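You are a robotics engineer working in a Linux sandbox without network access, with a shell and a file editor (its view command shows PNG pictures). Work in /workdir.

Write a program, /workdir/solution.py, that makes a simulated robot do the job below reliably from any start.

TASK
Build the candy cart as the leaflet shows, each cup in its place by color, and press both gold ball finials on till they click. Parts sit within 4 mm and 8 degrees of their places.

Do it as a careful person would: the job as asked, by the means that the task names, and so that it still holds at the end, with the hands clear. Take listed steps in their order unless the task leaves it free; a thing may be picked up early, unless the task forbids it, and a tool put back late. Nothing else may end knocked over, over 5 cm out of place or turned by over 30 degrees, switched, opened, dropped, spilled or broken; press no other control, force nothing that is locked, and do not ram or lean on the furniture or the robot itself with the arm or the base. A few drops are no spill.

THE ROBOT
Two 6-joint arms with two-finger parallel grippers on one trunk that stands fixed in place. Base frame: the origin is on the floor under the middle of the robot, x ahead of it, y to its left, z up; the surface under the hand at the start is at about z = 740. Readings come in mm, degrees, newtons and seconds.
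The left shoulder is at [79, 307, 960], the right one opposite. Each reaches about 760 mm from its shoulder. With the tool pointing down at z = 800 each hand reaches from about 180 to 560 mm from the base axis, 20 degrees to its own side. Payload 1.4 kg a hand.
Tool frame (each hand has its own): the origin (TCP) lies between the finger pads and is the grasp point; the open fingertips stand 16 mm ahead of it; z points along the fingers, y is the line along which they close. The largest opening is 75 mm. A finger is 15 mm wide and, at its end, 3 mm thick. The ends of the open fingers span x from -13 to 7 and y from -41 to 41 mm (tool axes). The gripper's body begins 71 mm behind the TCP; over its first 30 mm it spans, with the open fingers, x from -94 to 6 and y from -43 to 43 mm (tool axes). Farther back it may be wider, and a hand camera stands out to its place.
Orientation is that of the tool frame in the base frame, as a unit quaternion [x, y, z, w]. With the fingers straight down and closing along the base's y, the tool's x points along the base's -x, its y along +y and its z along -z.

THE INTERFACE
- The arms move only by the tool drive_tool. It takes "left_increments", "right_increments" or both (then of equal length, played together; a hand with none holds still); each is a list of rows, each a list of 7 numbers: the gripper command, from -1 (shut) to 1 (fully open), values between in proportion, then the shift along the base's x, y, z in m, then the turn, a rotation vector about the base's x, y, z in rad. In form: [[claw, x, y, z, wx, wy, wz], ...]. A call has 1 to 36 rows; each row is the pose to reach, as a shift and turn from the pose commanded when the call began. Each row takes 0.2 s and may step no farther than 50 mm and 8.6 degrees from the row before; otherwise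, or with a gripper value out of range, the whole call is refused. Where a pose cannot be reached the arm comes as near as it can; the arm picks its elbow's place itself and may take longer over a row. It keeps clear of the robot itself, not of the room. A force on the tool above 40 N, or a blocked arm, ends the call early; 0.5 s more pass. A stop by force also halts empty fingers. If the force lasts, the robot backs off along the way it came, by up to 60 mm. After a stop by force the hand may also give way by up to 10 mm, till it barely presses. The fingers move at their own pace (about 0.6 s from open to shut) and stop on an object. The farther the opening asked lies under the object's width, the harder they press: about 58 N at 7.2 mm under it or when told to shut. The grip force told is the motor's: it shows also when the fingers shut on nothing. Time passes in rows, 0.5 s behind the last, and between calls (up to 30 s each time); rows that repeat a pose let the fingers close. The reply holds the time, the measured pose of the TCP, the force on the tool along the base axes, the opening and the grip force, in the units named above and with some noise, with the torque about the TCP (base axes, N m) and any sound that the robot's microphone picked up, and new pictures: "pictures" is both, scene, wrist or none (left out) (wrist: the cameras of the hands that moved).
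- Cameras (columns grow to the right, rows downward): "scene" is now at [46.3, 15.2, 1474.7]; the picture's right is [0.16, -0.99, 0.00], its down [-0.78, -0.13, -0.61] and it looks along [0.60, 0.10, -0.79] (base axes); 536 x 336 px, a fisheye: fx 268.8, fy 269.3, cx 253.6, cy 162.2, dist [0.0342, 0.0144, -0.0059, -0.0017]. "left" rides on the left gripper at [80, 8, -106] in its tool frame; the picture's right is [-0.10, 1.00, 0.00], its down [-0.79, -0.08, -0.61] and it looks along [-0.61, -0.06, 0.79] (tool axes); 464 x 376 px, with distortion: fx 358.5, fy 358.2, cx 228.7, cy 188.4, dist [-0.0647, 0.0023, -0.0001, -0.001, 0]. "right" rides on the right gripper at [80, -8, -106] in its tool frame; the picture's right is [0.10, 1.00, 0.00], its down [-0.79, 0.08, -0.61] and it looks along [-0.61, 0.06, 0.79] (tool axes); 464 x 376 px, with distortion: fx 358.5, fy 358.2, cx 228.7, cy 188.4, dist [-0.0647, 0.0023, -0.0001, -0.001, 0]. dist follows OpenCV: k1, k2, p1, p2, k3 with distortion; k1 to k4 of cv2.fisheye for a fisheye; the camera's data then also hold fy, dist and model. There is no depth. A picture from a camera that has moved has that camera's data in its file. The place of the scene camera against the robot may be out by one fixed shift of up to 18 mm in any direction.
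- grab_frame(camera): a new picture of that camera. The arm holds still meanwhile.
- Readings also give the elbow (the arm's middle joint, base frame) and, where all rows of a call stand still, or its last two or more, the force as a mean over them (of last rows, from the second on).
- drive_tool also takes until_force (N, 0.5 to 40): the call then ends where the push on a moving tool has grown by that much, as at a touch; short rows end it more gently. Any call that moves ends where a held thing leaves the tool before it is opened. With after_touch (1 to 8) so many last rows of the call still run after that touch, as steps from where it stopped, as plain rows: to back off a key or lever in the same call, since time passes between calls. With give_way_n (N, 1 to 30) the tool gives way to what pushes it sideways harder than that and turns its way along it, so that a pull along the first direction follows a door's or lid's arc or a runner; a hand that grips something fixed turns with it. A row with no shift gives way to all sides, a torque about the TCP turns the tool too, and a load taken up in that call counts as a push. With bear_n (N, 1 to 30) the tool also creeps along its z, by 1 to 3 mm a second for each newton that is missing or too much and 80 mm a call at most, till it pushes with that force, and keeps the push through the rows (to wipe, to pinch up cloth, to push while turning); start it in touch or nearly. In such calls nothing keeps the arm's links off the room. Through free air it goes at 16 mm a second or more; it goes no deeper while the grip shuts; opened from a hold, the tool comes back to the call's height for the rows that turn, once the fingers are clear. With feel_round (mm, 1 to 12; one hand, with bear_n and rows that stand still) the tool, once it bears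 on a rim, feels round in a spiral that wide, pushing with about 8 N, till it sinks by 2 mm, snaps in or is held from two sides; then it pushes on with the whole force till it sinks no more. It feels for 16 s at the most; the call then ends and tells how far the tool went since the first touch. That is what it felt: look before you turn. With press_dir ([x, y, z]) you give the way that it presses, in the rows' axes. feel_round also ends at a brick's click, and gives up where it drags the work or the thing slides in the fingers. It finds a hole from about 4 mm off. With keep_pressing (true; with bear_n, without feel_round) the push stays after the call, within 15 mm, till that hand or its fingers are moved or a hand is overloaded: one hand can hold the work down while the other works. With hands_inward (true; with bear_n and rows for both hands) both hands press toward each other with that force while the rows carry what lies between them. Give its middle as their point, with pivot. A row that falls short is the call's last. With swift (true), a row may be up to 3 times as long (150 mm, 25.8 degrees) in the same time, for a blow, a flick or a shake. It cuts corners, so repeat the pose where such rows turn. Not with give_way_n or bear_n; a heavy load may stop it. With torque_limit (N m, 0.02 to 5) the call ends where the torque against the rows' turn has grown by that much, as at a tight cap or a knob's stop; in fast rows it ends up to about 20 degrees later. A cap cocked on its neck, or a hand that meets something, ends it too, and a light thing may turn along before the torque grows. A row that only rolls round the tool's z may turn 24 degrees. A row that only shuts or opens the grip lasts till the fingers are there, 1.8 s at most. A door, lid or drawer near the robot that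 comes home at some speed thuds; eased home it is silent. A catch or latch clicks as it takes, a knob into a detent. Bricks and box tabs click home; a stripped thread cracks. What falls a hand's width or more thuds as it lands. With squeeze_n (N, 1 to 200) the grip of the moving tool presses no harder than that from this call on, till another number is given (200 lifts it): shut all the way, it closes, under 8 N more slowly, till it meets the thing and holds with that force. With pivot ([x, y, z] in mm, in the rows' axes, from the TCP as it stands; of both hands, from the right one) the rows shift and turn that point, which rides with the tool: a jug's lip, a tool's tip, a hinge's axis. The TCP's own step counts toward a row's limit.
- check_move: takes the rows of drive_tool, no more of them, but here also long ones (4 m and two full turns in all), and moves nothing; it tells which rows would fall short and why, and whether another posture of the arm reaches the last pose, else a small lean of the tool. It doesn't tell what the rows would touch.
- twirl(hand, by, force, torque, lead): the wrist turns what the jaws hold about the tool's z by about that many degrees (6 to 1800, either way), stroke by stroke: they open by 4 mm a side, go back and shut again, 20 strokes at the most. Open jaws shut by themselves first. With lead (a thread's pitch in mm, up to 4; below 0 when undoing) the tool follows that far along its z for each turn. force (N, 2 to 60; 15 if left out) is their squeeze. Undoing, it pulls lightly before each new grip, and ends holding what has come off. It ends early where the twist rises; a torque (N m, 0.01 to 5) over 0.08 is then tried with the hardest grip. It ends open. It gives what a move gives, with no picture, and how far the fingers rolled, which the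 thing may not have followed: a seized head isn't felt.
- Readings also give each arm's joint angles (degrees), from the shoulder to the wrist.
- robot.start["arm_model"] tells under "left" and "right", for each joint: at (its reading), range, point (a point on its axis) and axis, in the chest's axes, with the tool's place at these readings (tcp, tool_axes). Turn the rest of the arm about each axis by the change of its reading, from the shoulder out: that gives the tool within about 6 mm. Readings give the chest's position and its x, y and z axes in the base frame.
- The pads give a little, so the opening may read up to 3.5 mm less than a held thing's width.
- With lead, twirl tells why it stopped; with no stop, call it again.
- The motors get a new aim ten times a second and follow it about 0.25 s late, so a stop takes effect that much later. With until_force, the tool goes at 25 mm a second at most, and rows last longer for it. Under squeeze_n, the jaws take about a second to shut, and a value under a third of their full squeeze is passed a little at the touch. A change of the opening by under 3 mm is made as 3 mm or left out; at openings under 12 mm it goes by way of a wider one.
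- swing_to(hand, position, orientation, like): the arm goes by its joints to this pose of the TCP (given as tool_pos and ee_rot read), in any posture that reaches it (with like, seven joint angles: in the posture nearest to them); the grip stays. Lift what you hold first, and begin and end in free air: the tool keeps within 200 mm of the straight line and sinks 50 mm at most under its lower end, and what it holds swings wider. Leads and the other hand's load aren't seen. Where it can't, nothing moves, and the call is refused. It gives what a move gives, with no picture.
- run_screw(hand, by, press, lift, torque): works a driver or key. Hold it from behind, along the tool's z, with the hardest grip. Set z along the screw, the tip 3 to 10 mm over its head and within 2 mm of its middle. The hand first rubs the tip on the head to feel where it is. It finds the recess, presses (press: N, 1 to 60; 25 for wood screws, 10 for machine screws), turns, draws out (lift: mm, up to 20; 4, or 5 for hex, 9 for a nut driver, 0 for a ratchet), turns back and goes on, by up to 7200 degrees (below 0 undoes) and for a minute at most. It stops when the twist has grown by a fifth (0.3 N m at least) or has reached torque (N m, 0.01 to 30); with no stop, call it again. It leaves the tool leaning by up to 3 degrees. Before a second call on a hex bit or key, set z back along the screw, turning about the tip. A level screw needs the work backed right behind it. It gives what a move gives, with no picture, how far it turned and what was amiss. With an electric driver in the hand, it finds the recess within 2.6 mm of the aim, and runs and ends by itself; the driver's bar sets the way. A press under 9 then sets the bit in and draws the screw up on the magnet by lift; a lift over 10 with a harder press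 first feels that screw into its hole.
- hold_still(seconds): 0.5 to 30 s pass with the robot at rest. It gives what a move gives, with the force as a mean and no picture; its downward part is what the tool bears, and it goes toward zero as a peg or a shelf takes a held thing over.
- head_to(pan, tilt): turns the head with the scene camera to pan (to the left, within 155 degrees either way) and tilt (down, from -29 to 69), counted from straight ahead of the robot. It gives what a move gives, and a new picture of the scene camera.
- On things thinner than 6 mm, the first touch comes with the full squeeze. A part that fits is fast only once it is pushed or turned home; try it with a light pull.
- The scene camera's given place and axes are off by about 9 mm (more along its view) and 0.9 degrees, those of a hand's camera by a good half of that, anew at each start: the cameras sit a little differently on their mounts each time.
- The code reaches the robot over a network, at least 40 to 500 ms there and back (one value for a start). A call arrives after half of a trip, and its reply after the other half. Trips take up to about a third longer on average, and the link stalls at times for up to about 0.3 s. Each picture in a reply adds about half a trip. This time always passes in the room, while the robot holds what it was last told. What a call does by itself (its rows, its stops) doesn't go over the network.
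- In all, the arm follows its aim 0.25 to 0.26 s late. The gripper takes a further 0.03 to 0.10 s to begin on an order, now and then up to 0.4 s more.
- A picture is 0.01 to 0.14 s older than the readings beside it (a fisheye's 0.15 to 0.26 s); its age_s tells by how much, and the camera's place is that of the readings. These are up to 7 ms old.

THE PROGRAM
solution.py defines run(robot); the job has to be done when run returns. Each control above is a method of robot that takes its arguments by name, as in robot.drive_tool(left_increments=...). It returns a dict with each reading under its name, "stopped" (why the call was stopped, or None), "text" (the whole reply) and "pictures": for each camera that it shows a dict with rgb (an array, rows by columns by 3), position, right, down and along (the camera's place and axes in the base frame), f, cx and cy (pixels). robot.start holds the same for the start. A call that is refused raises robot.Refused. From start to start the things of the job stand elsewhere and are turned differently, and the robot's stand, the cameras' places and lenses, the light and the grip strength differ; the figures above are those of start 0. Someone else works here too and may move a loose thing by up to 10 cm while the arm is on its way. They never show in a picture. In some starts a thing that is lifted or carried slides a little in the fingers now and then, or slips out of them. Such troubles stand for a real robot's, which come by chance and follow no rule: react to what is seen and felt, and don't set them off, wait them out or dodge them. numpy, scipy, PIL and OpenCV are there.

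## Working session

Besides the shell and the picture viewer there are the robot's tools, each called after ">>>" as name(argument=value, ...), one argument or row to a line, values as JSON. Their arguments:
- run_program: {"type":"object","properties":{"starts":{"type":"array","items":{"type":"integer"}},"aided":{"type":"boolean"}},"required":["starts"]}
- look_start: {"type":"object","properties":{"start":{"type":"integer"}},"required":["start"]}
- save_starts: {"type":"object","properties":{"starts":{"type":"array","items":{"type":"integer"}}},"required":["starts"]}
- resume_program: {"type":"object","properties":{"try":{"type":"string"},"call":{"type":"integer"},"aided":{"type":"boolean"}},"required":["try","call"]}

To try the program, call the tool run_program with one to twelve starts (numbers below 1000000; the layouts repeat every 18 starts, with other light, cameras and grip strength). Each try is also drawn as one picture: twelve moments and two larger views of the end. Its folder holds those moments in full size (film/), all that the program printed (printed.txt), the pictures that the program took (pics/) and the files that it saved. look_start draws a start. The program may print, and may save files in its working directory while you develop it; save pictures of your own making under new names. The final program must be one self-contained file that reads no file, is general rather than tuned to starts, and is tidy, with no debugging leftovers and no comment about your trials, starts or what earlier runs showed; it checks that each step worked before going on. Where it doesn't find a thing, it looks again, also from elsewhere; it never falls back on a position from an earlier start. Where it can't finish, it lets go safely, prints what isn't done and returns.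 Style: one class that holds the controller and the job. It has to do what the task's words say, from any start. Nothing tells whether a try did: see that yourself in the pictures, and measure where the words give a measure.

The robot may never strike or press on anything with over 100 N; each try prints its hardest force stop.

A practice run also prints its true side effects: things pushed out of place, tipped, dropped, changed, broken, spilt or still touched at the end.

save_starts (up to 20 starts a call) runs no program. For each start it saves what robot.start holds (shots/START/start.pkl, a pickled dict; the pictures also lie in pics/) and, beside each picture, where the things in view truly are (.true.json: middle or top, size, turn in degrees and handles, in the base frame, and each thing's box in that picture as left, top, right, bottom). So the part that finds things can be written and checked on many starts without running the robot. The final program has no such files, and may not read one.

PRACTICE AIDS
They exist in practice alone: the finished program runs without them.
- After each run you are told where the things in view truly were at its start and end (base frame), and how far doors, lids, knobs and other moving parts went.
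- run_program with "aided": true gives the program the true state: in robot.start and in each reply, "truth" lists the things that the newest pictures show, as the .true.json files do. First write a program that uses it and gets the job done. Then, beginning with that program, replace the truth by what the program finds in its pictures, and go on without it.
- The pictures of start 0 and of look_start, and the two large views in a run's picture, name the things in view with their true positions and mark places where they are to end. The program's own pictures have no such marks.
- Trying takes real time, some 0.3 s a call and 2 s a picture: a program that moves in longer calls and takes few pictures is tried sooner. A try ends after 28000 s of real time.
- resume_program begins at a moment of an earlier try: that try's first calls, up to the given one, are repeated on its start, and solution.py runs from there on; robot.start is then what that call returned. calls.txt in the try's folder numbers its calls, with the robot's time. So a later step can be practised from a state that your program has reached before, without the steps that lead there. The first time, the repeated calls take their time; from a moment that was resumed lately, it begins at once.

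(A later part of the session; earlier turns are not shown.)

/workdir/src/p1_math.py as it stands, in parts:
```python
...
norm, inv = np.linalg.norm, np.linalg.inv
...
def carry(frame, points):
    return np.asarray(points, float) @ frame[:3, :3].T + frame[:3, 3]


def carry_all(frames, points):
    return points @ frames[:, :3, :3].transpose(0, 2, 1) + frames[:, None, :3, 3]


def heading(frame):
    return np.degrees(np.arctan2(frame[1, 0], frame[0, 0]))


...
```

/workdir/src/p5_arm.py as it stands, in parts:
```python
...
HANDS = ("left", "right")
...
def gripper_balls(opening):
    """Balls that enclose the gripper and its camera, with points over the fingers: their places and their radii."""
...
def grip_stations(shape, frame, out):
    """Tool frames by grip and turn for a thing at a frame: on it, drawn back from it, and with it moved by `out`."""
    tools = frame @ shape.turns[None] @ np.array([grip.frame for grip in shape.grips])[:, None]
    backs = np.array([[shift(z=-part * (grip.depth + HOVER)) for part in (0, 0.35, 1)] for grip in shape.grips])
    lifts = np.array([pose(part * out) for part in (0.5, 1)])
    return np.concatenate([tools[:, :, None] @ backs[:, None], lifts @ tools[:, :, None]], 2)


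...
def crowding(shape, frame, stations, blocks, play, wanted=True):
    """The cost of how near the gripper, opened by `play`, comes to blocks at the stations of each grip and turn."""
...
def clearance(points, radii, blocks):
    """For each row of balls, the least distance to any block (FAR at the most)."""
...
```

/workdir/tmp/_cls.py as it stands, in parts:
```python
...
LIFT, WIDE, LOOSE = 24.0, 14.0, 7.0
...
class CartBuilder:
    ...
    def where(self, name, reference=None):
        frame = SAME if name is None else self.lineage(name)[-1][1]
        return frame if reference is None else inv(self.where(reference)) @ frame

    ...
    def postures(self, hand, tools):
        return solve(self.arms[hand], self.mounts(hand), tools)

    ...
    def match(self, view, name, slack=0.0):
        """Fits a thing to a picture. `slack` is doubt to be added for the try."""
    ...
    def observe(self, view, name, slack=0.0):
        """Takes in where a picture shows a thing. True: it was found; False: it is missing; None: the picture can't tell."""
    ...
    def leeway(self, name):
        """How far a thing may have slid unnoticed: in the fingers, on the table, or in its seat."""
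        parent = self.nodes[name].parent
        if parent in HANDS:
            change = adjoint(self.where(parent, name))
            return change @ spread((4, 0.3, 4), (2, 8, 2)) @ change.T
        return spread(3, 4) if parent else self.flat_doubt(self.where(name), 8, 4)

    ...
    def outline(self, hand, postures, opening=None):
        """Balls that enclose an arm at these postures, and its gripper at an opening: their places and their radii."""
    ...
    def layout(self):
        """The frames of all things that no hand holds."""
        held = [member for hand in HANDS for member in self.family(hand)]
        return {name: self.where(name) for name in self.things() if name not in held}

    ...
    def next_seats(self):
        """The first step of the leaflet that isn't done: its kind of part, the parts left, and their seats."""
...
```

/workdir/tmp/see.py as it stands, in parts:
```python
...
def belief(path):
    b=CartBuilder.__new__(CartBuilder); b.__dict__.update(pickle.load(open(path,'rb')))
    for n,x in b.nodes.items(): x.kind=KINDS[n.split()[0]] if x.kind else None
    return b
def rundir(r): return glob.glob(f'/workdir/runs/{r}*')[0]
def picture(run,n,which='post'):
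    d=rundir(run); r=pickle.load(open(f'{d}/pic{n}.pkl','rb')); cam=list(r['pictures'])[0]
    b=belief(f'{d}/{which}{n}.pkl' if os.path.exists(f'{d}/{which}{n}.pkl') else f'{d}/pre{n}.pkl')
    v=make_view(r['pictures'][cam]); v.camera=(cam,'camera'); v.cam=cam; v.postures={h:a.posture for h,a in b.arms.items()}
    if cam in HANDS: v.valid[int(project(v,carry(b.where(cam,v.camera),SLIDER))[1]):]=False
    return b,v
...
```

View /tmp/see.png

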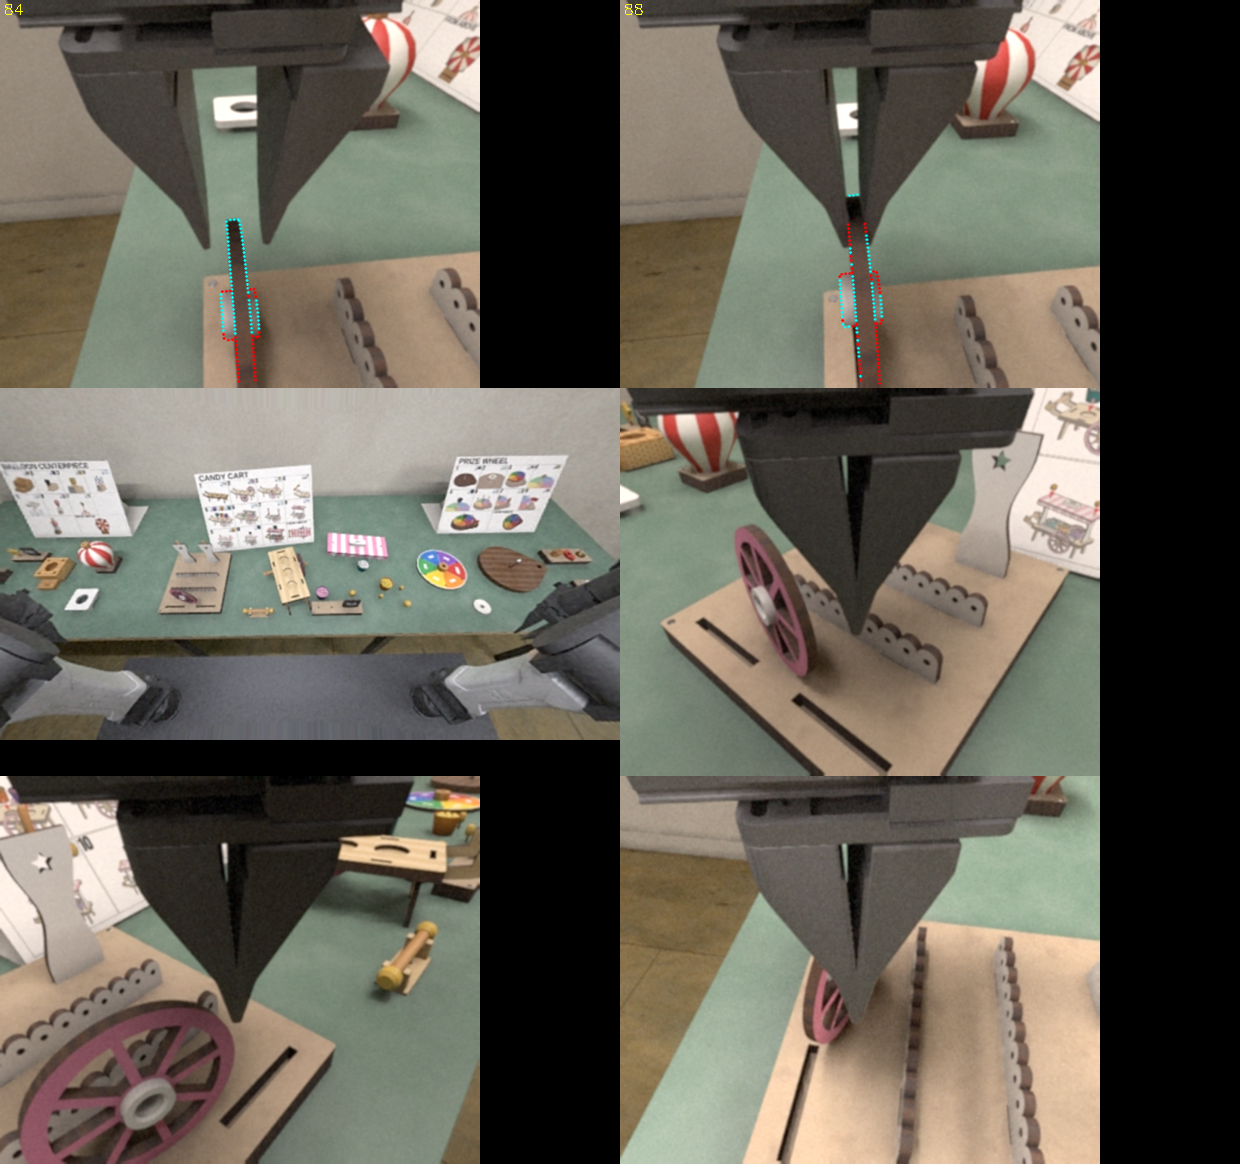

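```bash
cd /workdir; cat src/p3_vision.py
```

```text
# ---------------------------------------------------------------- fitting shapes to pictures
# A body is (mesh, frame), with the frame given in the camera's axes.

MAT = (84, 104, 87)


def make_view(picture):
    """A picture without its lens distortion, with the gradients that the edge fits need."""
    height, width = picture["rgb"].shape[:2]
    lens = np.array([[picture["f"], 0, picture["cx"]], [0, picture.get("fy", picture["f"]), picture["cy"]], [0, 0, 1.0]])
    dist = np.array(picture.get("dist", np.zeros(5)), float)
    fisheye = picture.get("model") == "fisheye"
    f = picture["f"] * (1.15 if fisheye else 1)
    size = (int(width * 1.6), int(height * 1.45)) if fisheye else (width + 16, height + 12)
    centre = np.array([picture["cx"] / width * size[0], picture["cy"] / height * size[1]])
    pinhole = np.array([[f, 0, centre[0]], [0, f, centre[1]], [0, 0, 1.0]])
    u, v = (cv2.fisheye if fisheye else cv2).initUndistortRectifyMap(lens, dist, np.eye(3), pinhole, size, cv2.CV_32FC1)
    image = cv2.remap(picture["rgb"].astype(np.float32), u, v, cv2.INTER_CUBIC, borderMode=cv2.BORDER_REPLICATE)
    image = cv2.GaussianBlur(np.maximum(image, 0), (0, 0), 0.7)
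    level = cv2.GaussianBlur(image.mean(2), (0, 0), 2.0)[..., None] + 20
    slopes = [cv2.Scharr(image, cv2.CV_32F, a, 1 - a) / 32 for a in (1, 0)]
    axes = Rotation.from_matrix(np.array([picture[k] for k in ("right", "down", "along")]).T).as_matrix()
    return SimpleNamespace(image=image, level=level, slopes=slopes, f=f, centre=centre, size=np.array(size),
                           valid=(u > 1) & (u < width - 2) & (v > 1) & (v < height - 2),
                           frame=pose(picture["position"], axes))


def project(view, points):
    return points[..., :2] / np.maximum(points[..., 2:], 1.0) * view.f + view.centre


def rays(view, pixels):
    flat = (np.asarray(pixels, float) - view.centre) / view.f
    return np.concatenate([flat, np.ones(flat.shape[:-1] + (1,))], -1)


def pick(image, pixels):
    """Values of an image between its pixels."""
    flat = pixels.reshape(len(pixels), -1, 2).astype(np.float32)
    values = cv2.remap(image, flat, None, cv2.INTER_LINEAR, borderMode=cv2.BORDER_REPLICATE)
    return values.reshape(pixels.shape[:-1] + (-1,))


def render(view, bodies, onto=None):
    """Draws bodies: for each pixel its nearness (1 / depth) and the face seen there (0 is the bare table)."""
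    if onto is None:
        onto = SimpleNamespace(near=np.zeros(view.valid.shape, np.float32), face=np.zeros(view.valid.shape, np.int32),
                               colours=np.array([MAT], float), patches=np.zeros(1, int))
    near, seen, colours, patches, firsts = onto.near.copy(), onto.face.copy(), [onto.colours], [onto.patches], []
    across, down = [((np.arange(n) - c) / view.f).astype(np.float32) for n, c in zip(view.size, view.centre)]
    for mesh, frame in bodies:
        first = sum(map(len, patches))
        firsts.append(first)
        points, normals = carry(frame, mesh.points), mesh.normals @ frame[:3, :3].T
        offsets = (normals * carry(frame, mesh.anchors)).sum(1)
        colours.append(mesh.colours * (0.48 + 0.52 * np.maximum(normals @ view.frame[2, :3], -0.2))[:, None])
        patches.append(mesh.patches + first)
        pixels = np.c_[project(view, points), points[:, 2]]
        low, high = [op.reduceat(pixels[mesh.corners], mesh.starts) for op in (np.minimum, np.maximum)]
        boxes = np.c_[np.maximum(low[:, :2], 0), np.minimum(high[:, :2] + 2, view.size)].astype(int)
        fine = np.round(np.clip(pixels[:, :2], -3e4, 3e4) * 16).astype(np.int32)
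        for k in np.flatnonzero((offsets < 0) & (low[:, 2] > 8) & (boxes[:, :2] < boxes[:, 2:]).all(1)):
            x0, y0, x1, y1 = boxes[k]
            mask = np.zeros((y1 - y0, x1 - x0), np.uint8)
            cv2.fillPoly(mask, [fine[loop] - (16 * x0, 16 * y0) for loop in mesh.loops[k]], 1, shift=4)
            a, b, c = (normals[k] / offsets[k]).tolist()
            nearness = np.minimum((a * across[x0:x1] + c) + b * down[y0:y1, None], 1 / low[k, 2])
            front = (nearness > near[y0:y1, x0:x1]) & mask.view(bool)
            near[y0:y1, x0:x1][front] = nearness[front]
            seen[y0:y1, x0:x1][front] = first + k
    return SimpleNamespace(near=near, face=seen, colours=np.vstack(colours), patches=np.concatenate(patches), firsts=firsts)


def tinted(colours):
    """Colours with their tint enlarged, since light and shade change it least."""
    grey = colours.mean(-1, keepdims=True)
    return grey + 2.5 * (colours - grey)


def visible_edges(view, bodies, drawn, spacing):
    """Points along the edges that the drawing shows, with their normals and the step in colour expected there."""
    found = []
    for (mesh, frame), first in zip(bodies, drawn.firsts):
        points = carry(frame, mesh.points)
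        front = ((mesh.normals @ frame[:3, :3].T) * carry(frame, mesh.anchors)).sum(1) < 0
        one, two = front[mesh.sides.T]
        edges = np.flatnonzero(np.where(mesh.smooth, one != two, one | two) & (points[mesh.ends, 2] > 8).all(1))
        a, b = points[mesh.ends[edges].T]
        runs = project(view, b) - project(view, a)
        lengths = np.minimum(norm(runs, axis=1), 900) + 1e-6
        marks = np.arange(spacing / 2, lengths.sum(), spacing)
        k = np.searchsorted(np.cumsum(lengths), marks)
        part = 1 - (np.cumsum(lengths)[k] - marks) / lengths[k]
        spots = a[k] + part[:, None] * (b - a)[k]
        normals = unit(runs[k, ::-1] * [1, -1])
        beside = np.round(project(view, spots) + np.array([-1.7, 1.7])[:, None, None] * normals).astype(int)
        u, v = np.clip(beside, 0, view.size - 1).transpose(2, 0, 1)
        faces = drawn.face[v, u]
        patches, own = drawn.patches[faces], mesh.patches[mesh.sides[edges[k]].T] + first
        mine = (patches == own[0]) | (patches == own[1])
        keep = (view.valid[v, u] & (drawn.near[v, u] * (spots[:, 2] - np.where(mine, 12, 3)) < 1)).all(0)
        keep &= (patches[0] != patches[1]) & mine.any(0)
        colours = drawn.colours[faces]
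        step = tinted(colours[1] - colours[0]) / (colours.mean((0, 2))[:, None] + 20)
        found.append([value[keep] for value in (spots, normals, step, edges[k], part)])
    spots, normals, step, edges, part = map(np.concatenate, zip(*found))
    return SimpleNamespace(spots=spots, normals=normals, step=step, edges=edges, part=part)


def edge_strength(view, edges, pixels):
    """How well the picture shows each edge at its row of pixels (0 to 1), and the size of the gradient there."""
    gx, gy = pick(view.slopes[0], pixels), pick(view.slopes[1], pixels)
    nx, ny = edges.normals.T[:, :, None, None]
    across, along = tinted(gx * nx + gy * ny), tinted(gy * nx - gx * ny)
    size = np.sqrt((across ** 2).sum(2)) + 1e-6
    contrast = size / pick(view.level, pixels)[..., 0]
    agreement = (across * unit(edges.step)[:, None]).sum(2) / size
    doubt = 0.1 + 0.6 * np.exp(-(edges.step ** 2).sum(1) / 0.25)[:, None]
    straight = size ** 2 / (size ** 2 + 2 * (along ** 2).sum(2))
    return contrast ** 2 / (contrast ** 2 + 0.006) * straight * (doubt + (1 - doubt) * np.clip(agreement + 0.3, 0, 1)), size


def edge_peaks(view, edges, reach):
    """The three likeliest places of each edge along its normal: offsets in pixels, and strengths."""
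    offsets = np.arange(-reach - 1, reach + 2.0)
    pixels = project(view, edges.spots)[:, None] + offsets[:, None] * edges.normals[:, None]
    strength, size = edge_strength(view, edges, pixels)
    before, here, after = size[:, :-2], size[:, 1:-1], size[:, 2:]
    strength = strength[:, 1:-1] * ((here >= before) & (here > after))
    places = offsets[1:-1] + np.clip((after - before) / (2 * np.maximum(2 * here - before - after, 1e-6)), -0.5, 0.5)
    best = np.argsort(-strength, axis=1)[:, :3]
    return np.take_along_axis(places, best, 1), np.take_along_axis(strength, best, 1)


def edge_jacobian(view, frame, local, normals):
    """How far each edge point moves along its normal for a step of the frame."""
    points = carry(frame, local)
    slope = np.c_[normals, -(normals * points[:, :2]).sum(1) / points[:, 2]] * (view.f / points[:, 2:])
    slope = slope @ frame[:3, :3]
    return np.c_[slope, np.cross(local, slope)]


def match_weights(misses, strengths, width):
    """Shares each edge among its peaks: the mean miss and how much it counts."""
    likely = strengths * np.exp(-0.5 * (misses / width) ** 2)
    total = likely.sum(1) + 1e-9
    return (likely * misses).sum(1) / total, total / (total + 0.25)


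def settle(view, edges, drawn_at, frame, guess, stiffness, reach):
    """Moves a frame till the edges, which were drawn at another frame, lie on the picture's."""
    local = carry(inv(drawn_at), edges.spots)
    edges = SimpleNamespace(spots=carry(frame, local), normals=edges.normals, step=edges.step)
    origin = project(view, edges.spots)
    places, strengths = edge_peaks(view, edges, reach)
    for width in np.geomspace(max(reach / 2, 1.2), 0.8, 4 + reach):
        now = ((project(view, carry(frame, local)) - origin) * edges.normals).sum(1)
        misses, weights = match_weights(places - now[:, None], strengths, width)
        jacobian = edge_jacobian(view, frame, local, edges.normals)
        weighted = jacobian.T * weights / (1.5 * width) ** 2
        information = weighted @ jacobian + stiffness
        frame = moved(frame, np.linalg.solve(information, weighted @ misses + stiffness @ step_between(frame, guess)))
    off = step_between(frame, guess)
    hits = (strengths * np.exp(-0.5 * (places - now[:, None]) ** 2)).max(1)
    return SimpleNamespace(frame=frame, cov=inv(information), score=hits.mean(), count=len(hits), strain=off @ stiffness @ off)


def best_shifts(view, edges, reach, count):
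    """The shifts in the picture at which the edges match best."""
    stride = 2 if reach > 8 else 1
    steps = np.arange(-(reach // stride), reach // stride + 1) * stride
    shifts = np.stack(np.meshgrid(steps, steps), -1).reshape(-1, 2)
    some = np.linspace(0, len(edges.spots) - 1, min(len(edges.spots), 130)).astype(int)
    few = SimpleNamespace(normals=edges.normals[some], step=edges.step[some])
    scores = edge_strength(view, few, project(view, edges.spots[some])[:, None] + shifts)[0].mean(0)
    table = cv2.GaussianBlur(scores.reshape(len(steps), -1), (0, 0), 0.7)
    peaks = np.flatnonzero(table == cv2.dilate(table, np.ones((5, 5))))
    return shifts[peaks[np.argsort(-table.ravel()[peaks])[:count]]]


def merit(result):
    return result.score - 0.004 * result.strain


def fit(view, parts, guess, cov, behind=None, search=0, start=None):
    """Fits rigid parts, each a (mesh, place), whose common frame is near `guess` with covariance `cov`.

    `behind` is a drawing of everything else; `search` is how many pixels the guess may be off.
    The result holds the frame, its covariance and a score: the share of the edges that were found.
    """
    stiffness = inv(cov)
    result = SimpleNamespace(frame=guess if start is None else start)
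    for k, reach in enumerate((12, 6, 4, 3)[0 if search > 15 else 1 if search else 2:]):
        frame = result.frame
        bodies = [(mesh, frame @ place) for mesh, place in parts]
        edges = visible_edges(view, bodies, render(view, bodies, behind), 3.0)
        if len(edges.spots) < 8:
            return SimpleNamespace(frame=guess, cov=cov, score=0.0, count=0, strain=0.0)
        starts = [frame]
        if search and not k:
            depth = np.median(edges.spots[:, 2])
            starts = [shift(*(s * depth / view.f)) @ frame for s in best_shifts(view, edges, int(search), 4)]
        result = max((settle(view, edges, frame, begin, guess, stiffness, reach) for begin in starts), key=merit)
    return result


# ---------------------------------------------------------------- searching the table by colour

WORKPLACE = np.array([(165, -580), (860, 580)])


def around(frame):
    """The part of the workplace in which to look for a thing that was last at this frame."""
    return np.clip(frame[:2, 3], WORKPLACE[0] + 170, WORKPLACE[1] - 170) + [[-170], [170]]


def balanced(view):
    """The logarithm of a picture that is balanced on the green mat."""
    logs = np.log(view.image + 10)
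    excess = np.where(view.valid, logs[..., 1] - np.maximum(logs[..., 0], logs[..., 2]), -1)
    green = excess >= min(0.06, np.percentile(excess, 97))
    return logs - np.float32(np.median(logs[green], 0) - np.log(np.add(MAT, 10)))


def likeness(tones, colour):
    """How much each pixel looks like a colour, or like its pixel in a drawing (0 to 1)."""
    wanted, third = np.log(np.float32(colour) + 10), np.full(3, 1 / 3, np.float32)
    miss, vivid = tones - wanted, wanted - np.log(np.float32(MAT) + 10)
    light, leeway = miss @ third, 0.012 + 0.25 * (vivid ** 2 @ third - (vivid @ third) ** 2)
    return np.exp((light ** 2 - miss ** 2 @ third) / leeway - light ** 2 / 0.4)


def make_sight(view, camera, drawn):
    """What a search needs of a picture: how well the known things explain each pixel, and up to what height they hide it."""
    tones, (width, height) = balanced(view), view.size
    light = tones.mean(2)
    usual = likeness(tones, MAT) * np.exp(100 * (cv2.blur(light, (5, 5)) ** 2 - cv2.blur(light ** 2, (5, 5))))
    known = cv2.dilate(drawn.near, np.ones((5, 5))) > 0
    for offset in ((0, 0), (2, 2), (2, -2), (-2, 2), (-2, -2)):
        usual[known] = np.maximum(usual[known], likeness(tones[known], drawn.colours[np.roll(drawn.face, offset, (0, 1))[known]]))
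    rise = rays(view, np.stack(np.meshgrid(range(width), range(height)), -1)) @ camera[2, :3]
    heights = np.where(drawn.near > 0, camera[2, 3] + rise / np.maximum(drawn.near, 1e-6), 0)
    return SimpleNamespace(tones=tones, usual=usual, heights=np.where(view.valid, cv2.dilate(heights, np.ones((5, 5))), np.inf),
                           lens=np.c_[np.diag([view.f, view.f, 0])[:, :2], [*view.centre, 1]] @ inv(camera)[:3])


def table_outline(sight):
    """The part of the table that a picture shows, as rows (x, y, 1) that give a point's distance inside each edge."""
    grid = np.array([[5, 0, 100], [0, 5, -700], [0, 0, TABLE], [0, 0, 1.0]])
    green = np.float32((sight.tones[..., 1] - sight.tones[..., ::2].max(2) > 0.08) & (sight.heights < TABLE))
    green = cv2.warpPerspective(green, sight.lens @ grid, (160, 280), flags=cv2.WARP_INVERSE_MAP) > 0.5
    _, labels, sizes, _ = cv2.connectedComponentsWithStats(cv2.morphologyEx(np.uint8(green), cv2.MORPH_OPEN, np.ones((5, 5))))
    return -ConvexHull(np.argwhere((labels > 0) & (sizes[labels, 4] > 400))[:, ::-1] * 5 + grid[:2, 2]).equations


def probes(bodies, radius):
    """Points that tell bodies from above, as (x, y, z, colour, inside): some on them, and some around them."""
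    cell, far = max(radius / 50, 0.7), 2e4
    view = SimpleNamespace(f=far / cell, centre=np.array([110, 110]), size=np.array([221, 221]),
                           valid=np.ones((221, 221), bool), frame=shift(z=far) @ turn(X, 180))
    drawn = render(view, [(mesh, inv(view.frame) @ frame) for mesh, frame in bodies])
    away, (rows, columns) = distance_transform_edt(drawn.face == 0, return_indices=True)
    found = []
    for inside, mask, count in ((True, away == 0, 60), (False, np.abs(away * cell - 6 - radius / 20) < cell, 30)):
        v, u = np.nonzero(mask)
        for k in np.random.default_rng(0).permutation(len(v))[:count]:
            nearest = rows[v[k], u[k]], columns[v[k], u[k]]
            colour = tuple(np.round(drawn.colours[drawn.face[nearest]] / 12) * 12)
            found.append((cell * (u[k] - 110), cell * (110 - v[k]), 6 * round((far - 1 / drawn.near[nearest]) / 6), colour, inside))
    return found


def sweep(sights, bodies, radius, period, area):
    """The likeliest places of bodies within an area, as (score, frame)."""
    cell = np.clip(radius / 14, 2.5, 8)
    border = int(2.2 * radius / cell) + 4
    inner = (np.ptp(area, axis=0) / cell).astype(int)
    corner, points = area[0] - border * cell, probes(bodies, radius)
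    maps = {point[2:]: np.zeros((*(inner[::-1] + 2 * border), 2), np.float32) for point in points}
    for sight in sights:
        evidence = {colour: likeness(sight.tones, colour) - sight.usual for colour in {point[3] for point in points}}
        for (z, colour, inside), total in maps.items():
            plane = sight.lens @ [[cell, 0, corner[0]], [0, cell, corner[1]], [0, 0, z], [0, 0, 1]]
            clear = np.float32(sight.heights < z)
            total += cv2.warpPerspective(np.dstack([evidence[colour] * clear * (1 if inside else -1), clear]), plane,
                                         total.shape[1::-1], flags=cv2.WARP_INVERSE_MAP | cv2.INTER_LINEAR)
    maps = {key: total[..., 0] / np.maximum(total[..., 1], min(len(sights), 1.6)) for key, total in maps.items()}
    yaws, scores = np.arange(0, period, np.clip(500 / radius, 4, 20)), []
    for yaw in yaws:
        parts = np.zeros((2, *inner[::-1]), np.float32)
        for point in points:
            u, v = np.round(turn(Z, yaw)[:2, :2] @ point[:2] / cell).astype(int) + border
            parts[int(point[4])] += maps[point[2:]][v:v + inner[1], u:u + inner[0]]
        scores.append(parts[1] / 90 + np.minimum(parts[0] / 90, parts[1] / 120))
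    scores, places = np.array(scores), []
    for _ in range(6):
        k, v, u = np.unravel_index(scores.argmax(), scores.shape)
        places.append((scores[k, v, u], shift(*area[0] + cell * np.array([u, v])) @ turn(Z, yaws[k])))
        near = int(max(radius / 4, 14) / cell)
        scores[np.abs(wrap(yaws - yaws[k], period)) < 50, max(v - near, 0):v + near + 1, max(u - near, 0):u + near + 1] = -1
    return places
```

```bash
cd /workdir; cat src/p1_math.py | grep -v '^$' | sed -n 1,200p | grep "^def \|^[A-Z]\|^import\|^from\|\"\"\""; sed -n '/^def solid/,$p' src/p2_mesh.py
```

```text
import contextlib
import copy
import functools
import itertools
from types import SimpleNamespace
import cv2
import numpy as np
from scipy.linalg import block_diag
from scipy.ndimage import distance_transform_edt
from scipy.sparse import coo_matrix
from scipy.sparse.csgraph import connected_components, dijkstra
from scipy.spatial import ConvexHull
from scipy.spatial.transform import Rotation
X, Y, Z = np.eye(3)
def unit(v):
def skew(v):
def pose(position=(0, 0, 0), rotation=None):
def shift(x=0.0, y=0.0, z=0.0):
def turn(axis, degrees=None):
    """A turn about an axis; without degrees, the axis is a rotation vector in radians."""
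def turn_vector(frame):
def moved(frame, step):
    """The frame after a step (shift, rotation vector) given in its own axes."""
def step_between(a, b):
def gap(a, b):
    """Distance and angle between two frames."""
def carry(frame, points):
def carry_all(frames, points):
def heading(frame):
def wrap(degrees, period=360):
def aligning(a, b):
    """The smallest turn that takes direction a to direction b."""
def spread(mm, degrees):
    """The covariance of a step with these standard deviations."""
def adjoint(frame):
    """Takes a step in the axes of `frame` to the same motion in the axes of its parent."""
def solid(faces):
    """Joins faces into a mesh that knows its edges and its smooth patches."""
    index, points, loops, normals, owners = {}, [], [], [], {}
    for number, (outlines, _) in enumerate(faces):
        loops.append([])
        for outline in outlines:
            loop = [index.setdefault(tuple(key), len(index)) for key in np.round(outline * 100).astype(int)]
            for k, point in zip(loop, outline):
                if k == len(points):
                    points.append(point)
            loops[-1].append(np.array(loop))
            for a, b in zip(loop, loop[1:] + loop[:1]):
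                if a != b:
                    owners.setdefault((min(a, b), max(a, b)), []).append(number)
        normals.append(np.cross(outlines[0], np.roll(outlines[0], -1, axis=0)).sum(0))
    points, normals = np.array(points), unit(normals)
    colours = np.array([colour for _, colour in faces], float)
    ends = np.array(list(owners))
    sides = np.array([(o[0], o[-1]) for o in owners.values()])
    one, two = sides.T
    smooth = ((normals[one] * normals[two]).sum(1) > 0.82) & (colours[one] == colours[two]).all(1) & (one != two)
    links = coo_matrix((np.ones(smooth.sum()), (one[smooth], two[smooth])), (len(faces),) * 2)
    return SimpleNamespace(points=points, loops=loops, normals=normals, colours=colours, ends=ends, sides=sides,
                           anchors=points[[face[0][0] for face in loops]], smooth=smooth,
                           patches=connected_components(links, directed=False)[1],
                           corners=np.concatenate([face[0] for face in loops]),
                           starts=np.cumsum([0] + [len(face[0]) for face in loops[:-1]]))
```

```bash
cd /workdir/tmp; cat > why.py <<'EOF'
from see import *
def why(b,name,frame,out,play,L=None):
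    L=L or b.layout()
    for hand in HANDS:
        shape=b.nodes[name].kind; st=grip_stations(shape,frame,out); P,room=b.postures(hand,st); room=room.reshape(st.shape[:3]).min(2); ok=room>1
        blocks=b.blocks(L,name); cr=crowding(shape,frame,st,blocks,play,ok); ok2=np.isfinite(cr)
        hull={n:round(float(clearance(carry(frame,shape.hull)+[[out],[out+35*Z]],0,b.blocks({n:L[n]})[1:]).min()),1) for n in L if n!=name}
        s=f'{hand} reach {ok.sum()} (best room {room.max():.0f}) uncrowded {ok2.sum()} hull { {n:v for n,v in hull.items() if v<8} }'
        if ok.any() and not ok2.any():
            pl,r=gripper_balls(round(shape.grips[0].width+play)); pts=carry_all(st[ok].reshape(-1,4,4),pl)
            C={n:clearance(pts,r,b.blocks({n:L[n]})).reshape(-1,5).min(1) for n in L if n!=name}; k=np.min(list(C.values()),0).argmax(); s+=f' crowd { {n:round(float(v[k]),1) for n,v in C.items() if v[k]<8} }'
        if ok2.any():
            Q=P.reshape(*ok.shape,5,6)[ok2][:,::2].reshape(-1,6); C={n:clearance(*b.outline(hand,Q),b.blocks({n:L[n]})).reshape(-1,3).min(1) for n in L if n!=name}; k=np.min(list(C.values()),0).argmax(); s+=f' arm { {n:round(float(v[k]),1) for n,v in C.items() if v[k]<8} }'
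        print('  ',s)
if __name__=='__main__':
    b=belief(f'{rundir(sys.argv[1])}/ck{sys.argv[2]}.pkl'); part,names,seats=b.next_seats(); L=b.layout(); print(part,names,L['deck'][:2,3],heading(L['deck']))
    for n in names: print('take',n,L[n][:3,3]); why(b,n,L[n],LIFT*Z,WIDE)
    for p in seats: print('leave',(L[p.base]@p.frame)[:3,3]); why(b,names[0],L[p.base]@p.frame,L[p.base][:3,:3]@p.out,LOOSE)
EOF
export OMP_NUM_THREADS=1; python3 why.py 028_start22 79; python3 why.py 028_start18 217; grep "put\|take" ../runs/028_start22/dbg.txt | cut -c1-120; python3 plan.py 4
```

```text
wheel ['wheel 2'] [488.46 157.75] -165.5378090188329
take wheel 2 [347.32 458.03 791.14]
   left reach 40 (best room 44) uncrowded 34 hull {} arm {}
   right reach 0 (best room -99) uncrowded 0 hull {}
leave [473.64  95.05 786.43]
   left reach 17 (best room 59) uncrowded 7 hull {} arm {}
   right reach 14 (best room 64) uncrowded 4 hull {} arm {}
wheel ['wheel 2'] [364.66  -7.31] -103.010796321034
take wheel 2 [246.24 357.67 790.15]
   left reach 43 (best room 37) uncrowded 37 hull {} arm {}
   right reach 12 (best room 59) uncrowded 5 hull {} arm {}
leave [413.42 -49.41 786.23]
   left reach 27 (best room 44) uncrowded 8 hull {} arm {}
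   right reach 17 (best room 59) uncrowded 8 hull {} arm {}
[30]  take deck left w17 cost 0.7 tilt 20 at [496.  106.7 816.7]
[54] ** put deck l None x0 [-1.9 -0.8 -0.   0.4]
[54]  take wheel 1 left w6 cost 1.9 tilt 12 at [346.8 329.3 828.3]
[79] ** put wheel 1 l deck x1 [ 0.  -0.4 -0.3  0.7]
4 20s (array([490., 160.]), -165) deck l1
```

```bash
cd /workdir/tmp; export OMP_NUM_THREADS=1; awk -F'[][]' '$2>=930 && $2<=957' ../runs/028_start24/dbg.txt | cut -c1-250 | sed 's/  */ /g';  awk -F'[][]' '$2>=795 && $2<=820' ../runs/028_start23/dbg.txt | cut -c1-200 | sed 's/  */ /g'; python3 see.py 028_start24 954 955:handle,deck 955:none
```

```text
[932] look r canopy:0.72/790/2/1.3 ball 1:0.76/47/0/0.2
[933] look l canopy:0.76/856/1/1.0 ball 1:0.80/24/0/3.1 upright 1:0.06/88/0/0.3 rail 1:0.07/116/2/1.3 teal:0.21/98/8/3.5 orange:0.20/63/7/9.5 upright 2:0.05/39/2/1.3 wheel 1:0.19/30/1/1.2
[933] ** put ball 1 r canopy x8 [-0. 0.1 -0.3 0.9]
[933] == step ball t=1445
[933] take ball 2 right w23 cost 2.7 tilt 10 at [ 350.2 -248.1 758.9]
[937] look r ball 2:0.87/35/4/2.2
[944] look r ball 2:0.84/37/9/1.3
[952] look r ball 2:0.72/45/0/0.9
[952] held 21.5 [ 0.9 0. -0.9 0.2 0.4 0.5]
[954] look r canopy:0.82/674/5/2.3 ball 2:0.76/55/1/1.8 deck:0.20/166/5/2.6 upright 1:0.19/75/27/5.0 handle:0.08/34/0/0.5 pin 2:0.12/23/0/2.2 rail 2:0.05/20/0/0.2
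[955] find deck 2 True [435.4 42.9 805.2] -> [434.8 43.6 806. ] [ 0. -0. 1.]
[955] !! find rail 2 2 False [415.1 77.3 805.7] -> [415.1 77.3 805.7] [ 0. -0. 1.]
[955] !! find upright 1 2 False [352. -3.4 806. ] -> [352. -3.4 806. ] [0. 0. 1.]
[955] !! find handle 2 True [311.4 -25.4 818.1] -> [334.1 -38.3 749. ] [-0. 0. 1.]
[955] !! TROUBLE a part has come off
[955] == step handle t=1481
[957] look r ball 2:0.67/40/0/0.1
[796] look r deck:0.60/261/2/1.5 canopy:0.76/1647/1/0.1
[797] look l deck:0.65/88/1/0.7 canopy:0.75/634/2/0.6
[797] seek 0 [ 1.5 0.5 16.8 0.7] -> [-0.6 0.4 10.1 0.8]
[799] look r deck:0.62/390/0/1.2 canopy:0.77/1616/1/0.1
[800] look l deck:0.63/93/3/1.0 canopy:0.78/684/3/1.3
[800] seek 0 [-0.6 0.4 10.1 0.8] -> [ 0.3 -0.7 0.4 0.2]
[801] look r deck:0.33/12/0/0.3 canopy:0.77/1610/1/0.2
[802] look l deck:0.66/86/1/0.5 canopy:0.78/684/2/0.9
[802] in hand [ 0.7 0. -0. 0.2 0.5 0.1]
[806] look r deck:0.00/0/0/0.0 canopy:0.85/1423/3/2.3
[807] look l deck:0.63/96/2/1.4 canopy:0.79/684/3/1.5
[807] ** put canopy r deck x1 [ 0.7 -0.8 0.5 0.2]
[807] == step ball t=1226
[807] take ball 1 right w23 cost 4.1 tilt 40 at [ 298.9 -324. 757.1]
[811] look r ball 1:0.87/54/2/2.8
[814] look r ball 1:0.87/55/1/0.4
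[819] look r ball 1:0.76/48/1/0.5
[819] held 21.4 [ 0.6 -0. -0.1 -0.2 -0.1 0.4]
[819] !! TROUBLE the right arm has no free way
[819] == step ball t=1252
```

View /tmp/see.png

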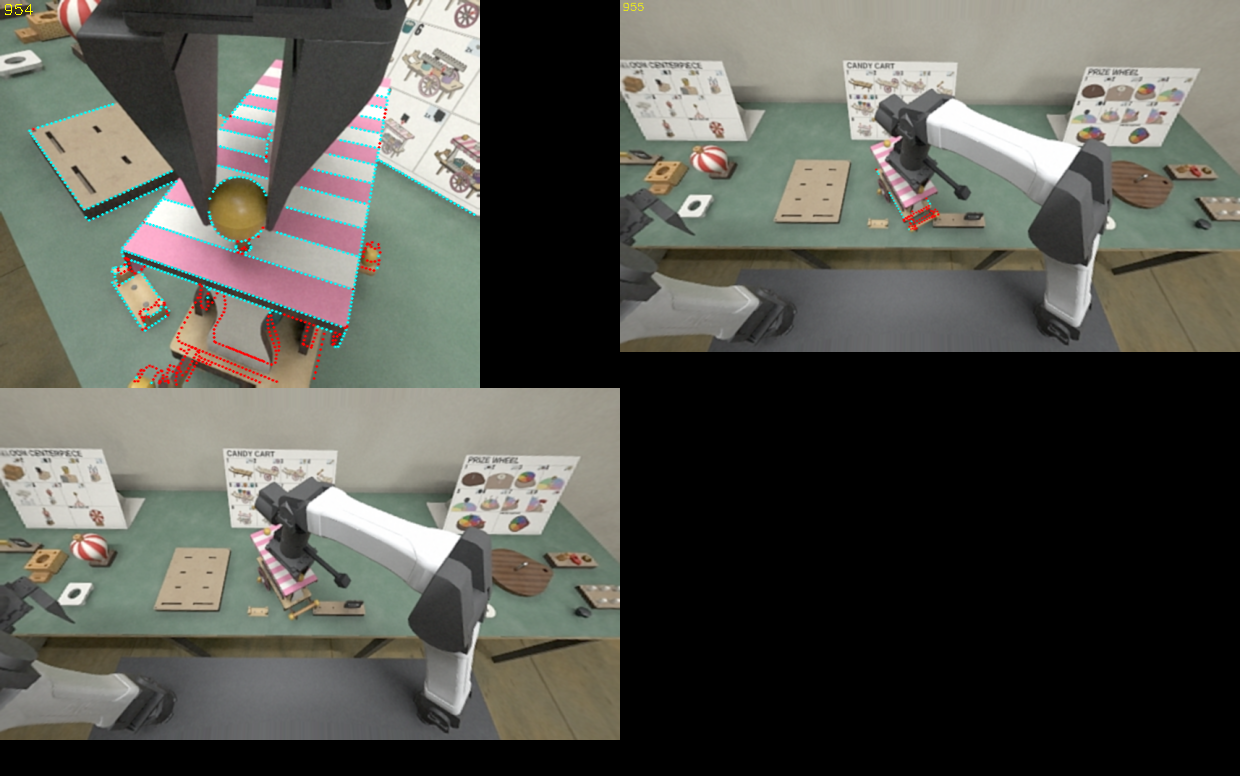

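```bash
cd /workdir/tmp; cat > t.py <<'EOF'
from see import *
run='028_start18'
for n in (71,73,75,80,86,118,131):
    try: b,v=picture(run,n,'pre')
    except Exception as e: continue
    w=b.ways['right']; name='wheel 2'
    b.observe(v,'deck')
    for k in (0,1/16,1):
        r=b.match(v,name,b.leeway(name)*k); T=inv(b.where('right'))@b.where(v.camera)@r.frame
        print(n,f'{k:.2f} score {r.score:.3f} cnt {r.count} strain {r.strain:.1f}',T[:3,3],np.sqrt(np.diag(r.cov))[:3], end=' | ')
    print()
for n in (119,132,161,213):
    try: b,v=picture(run,n); print(n,b.where('wheel 2','right')[:3,3])
    except: pass
EOF
OMP_NUM_THREADS=1 python3 t.py; python3 see.py 028_start18 71:wheel_2@15 75:wheel_2@15 131:wheel_2@15
```

```text
71 0.00 score 0.677 cnt 233 strain 2.7 [14.81  0.23 42.92] [0.73 0.09 0.21] | 71 0.06 score 0.674 cnt 239 strain 1.1 [14.73  0.27 43.05] [0.77 0.1  0.2 ] | 71 1.00 score 0.684 cnt 238 strain 0.2 [14.64  0.27 43.17] [0.83 0.1  0.21] | 
73 0.00 score 0.590 cnt 255 strain 5.4 [17.36 -0.33 42.22] [0.94 0.09 0.48] | 73 0.06 score 0.610 cnt 247 strain 5.3 [19.43 -0.37 42.77] [1.   0.09 0.49] | 73 1.00 score 0.623 cnt 247 strain 2.2 [22.35 -0.39 43.93] [0.87 0.09 0.2 ] | 
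75 0.00 score 0.591 cnt 256 strain 3.1 [17.89 -0.32 42.19] [0.86 0.09 0.42] | 75 0.06 score 0.636 cnt 246 strain 12.1 [22.27 -0.27 43.6 ] [0.79 0.08 0.21] | 75 1.00 score 0.631 cnt 247 strain 1.9 [22.31 -0.4  43.88] [0.93 0.09 0.22] | 
80 0.00 score 0.574 cnt 244 strain 2.1 [18.14 -0.31 42.41] [0.85 0.09 0.42] | 80 0.06 score 0.595 cnt 238 strain 2.1 [19.8  -0.29 42.74] [1.01 0.1  0.59] | 80 1.00 score 0.642 cnt 236 strain 1.6 [22.35 -0.28 43.82] [0.85 0.09 0.22] | 
86 0.00 score 0.587 cnt 244 strain 2.1 [18.47 -0.32 42.54] [0.83 0.09 0.45] | 86 0.06 score 0.582 cnt 247 strain 1.2 [19.33 -0.26 42.92] [0.98 0.09 0.48] | 86 1.00 score 0.591 cnt 270 strain 2.3 [22.26 -0.4  44.  ] [0.85 0.08 0.19] | 
118 0.00 score 0.596 cnt 241 strain 0.5 [19.62 -0.1  42.74] [0.76 0.09 0.36] | 118 0.06 score 0.611 cnt 250 strain 5.5 [22.43 -0.15 43.51] [0.75 0.09 0.2 ] | 118 1.00 score 0.644 cnt 250 strain 1.9 [22.43 -0.14 43.6 ] [0.88 0.09 0.2 ] | 
131 0.00 score 0.585 cnt 256 strain 0.2 [22.29  0.01 44.09] [0.63 0.08 0.16] | 131 0.06 score 0.596 cnt 254 strain 0.2 [22.44 -0.01 43.87] [0.77 0.09 0.19] | 131 1.00 score 0.606 cnt 244 strain 0.1 [22.18 -0.09 44.23] [0.91 0.1  0.21] | 
119 [22.39  0.22 43.88]
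132 [22.46 -0.02 43.81]
161 [22.56 -0.03 43.82]
213 [22.52 -0.04 44.  ]
```

View /tmp/see.png

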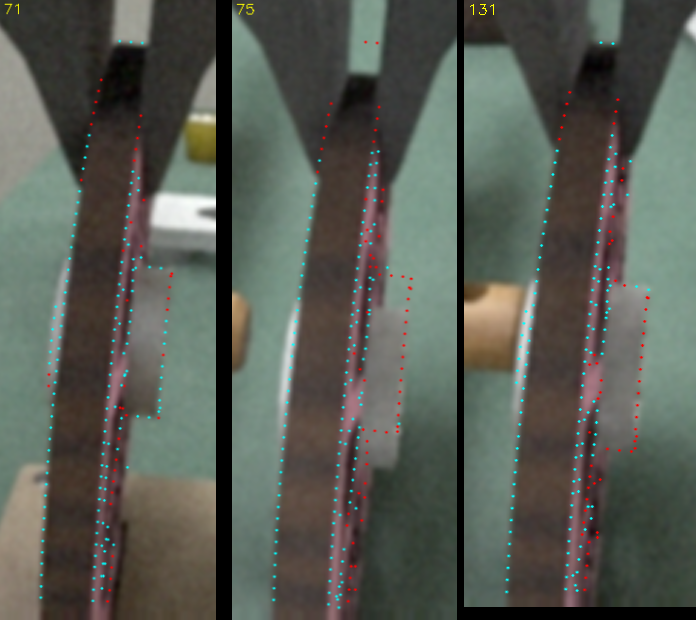

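```bash
cd /workdir/runs; awk '/take teal/,/take purple/' 028_start23/dbg.txt | cut -c1-130 | sed 's/  */ /g' | grep -v "step\|look l" | awk 'NR<48' | grep -v "^\[[0-9]*\] look.*XX" | cut -c1-100
```

```text
[459] take teal right w44 cost 1.2 tilt 30 at [ 396.6 -207. 774. ]
[462] look r teal:0.54/116/2/3.1
[466] look r teal:0.52/107/2/2.3
[474] look r teal:0.45/197/1/0.8
[474] held 42.2 [ 0.9 0. -0.7 -0.4 -0.5 0.3]
[476] look r deck:0.77/784/3/1.7 teal:0.52/232/0/0.4
[478] look r deck:0.80/824/12/1.5 teal:0.53/232/3/2.9
[483] look r deck:0.79/815/20/2.6 teal:0.51/230/1/1.2
[488] seek 0 [-0.9 -1. 11.1 0.7] -> [-2.1 -0.8 5.6 0.5]
[491] look r deck:0.81/837/1/0.4 teal:0.56/232/1/1.0
[493] seek 0 [-0.2 0.6 7.1 0.5] -> [-1.2 -1.7 5.3 0.5]
[496] look r deck:0.81/841/4/1.0 teal:0.54/206/0/0.6
[501] look r deck:0.80/808/1/0.6 teal:0.52/232/2/1.6
[506] seek 1.5 [-0. 0.8 5.5 0.5] -> [1.2 0.5 0.9 0.3]
[507] look r deck:0.69/1234/12/1.5 teal:0.52/200/1/1.1
[507] in hand [ 1. 0. -1. -0.2 -1.6 -0.4]
[511] look r deck:0.78/791/5/2.2 teal:0.57/180/0/0.7
[511] ** put teal r deck x3 [ 0.7 0.9 -0.2 0.8]
[511] take orange right w44 cost 1.2 tilt 30 at [ 449.6 -290. 773.9]
[514] look r orange:0.50/215/1/1.0
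[516] look r orange:0.50/212/1/0.8
[524] look r orange:0.42/225/1/0.6
[524] held 42.2 [ 0.6 0. -0.4 0.5 1. -1. ]
[526] look r deck:0.82/571/2/1.4 orange:0.38/226/0/1.0 wheel 2:0.80/181/28/0.9
[528] look r deck:0.80/600/10/1.4 orange:0.44/232/2/2.6 wheel 2:0.84/256/32/0.3
[532] look r deck:0.82/591/6/1.5 orange:0.38/229/0/0.9 wheel 2:0.82/221/27/0.3
[534] seek 0 [ 0.4 -0. 7.1 0.3] -> [-1.8 -0.7 5.3 0.2]
[537] look r deck:0.81/581/15/2.3 orange:0.39/228/0/0.4 wheel 2:0.82/203/22/0.3
[539] seek 0 [0.1 0.1 7.5 0.2] -> [-0.4 -0.7 5.6 0.1]
[542] look r deck:0.82/589/2/0.4 orange:0.39/228/0/0.2
[547] seek 1.5 [-0.7 0.3 8.5 0.4] -> [-0.3 -1.7 5.3 0.5]
[550] look r deck:0.81/580/4/1.0 orange:0.38/229/0/0.3
[555] seek 0 [ 0. -1.3 8. 0.4] -> [-1.3 -1.3 5.6 0.3]
[558] watch ['right', 'left'] [439.3 242.3 862.5] [ 0.2 -0.8 -0.6]
[560] look r deck:0.80/593/5/0.9 orange:0.38/232/0/0.2
[564] look r deck:0.63/1272/5/1.6 orange:0.36/235/6/4.1
[565] seek 2.5 [0.1 0.7 7.6 0.3] -> [-0.8 -1.2 5.2 0.1]
[568] look r deck:0.81/595/7/1.2 orange:0.38/229/0/0.4
[571] look r deck:0.64/1277/5/1.5 orange:0.38/230/0/0.5
[572] seek 1.5 [-0.1 -0. 8.2 0.1] -> [-1.9 -2.2 5.3 0.7]
[575] look r deck:0.80/608/9/0.9 orange:0.37/232/7/4.3
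[582] look r deck:0.64/1281/3/1.3 orange:0.39/230/0/0.8
[583] seek 0 [-0.1 -0.7 9.4 0.3] -> [-1.5 -0.9 5.6 0.4]
[586] look r deck:0.81/591/10/1.5 orange:0.37/232/0/0.5
[589] look r deck:0.65/1268/1/0.3 orange:0.37/233/0/1.2
[590] seek 3.5 [0.1 0.1 9.9 0.2] -> [-1.3 -3.9 5.4 1. ]
[593] look r deck:0.79/609/5/0.6 orange:0.39/206/0/1.1
```

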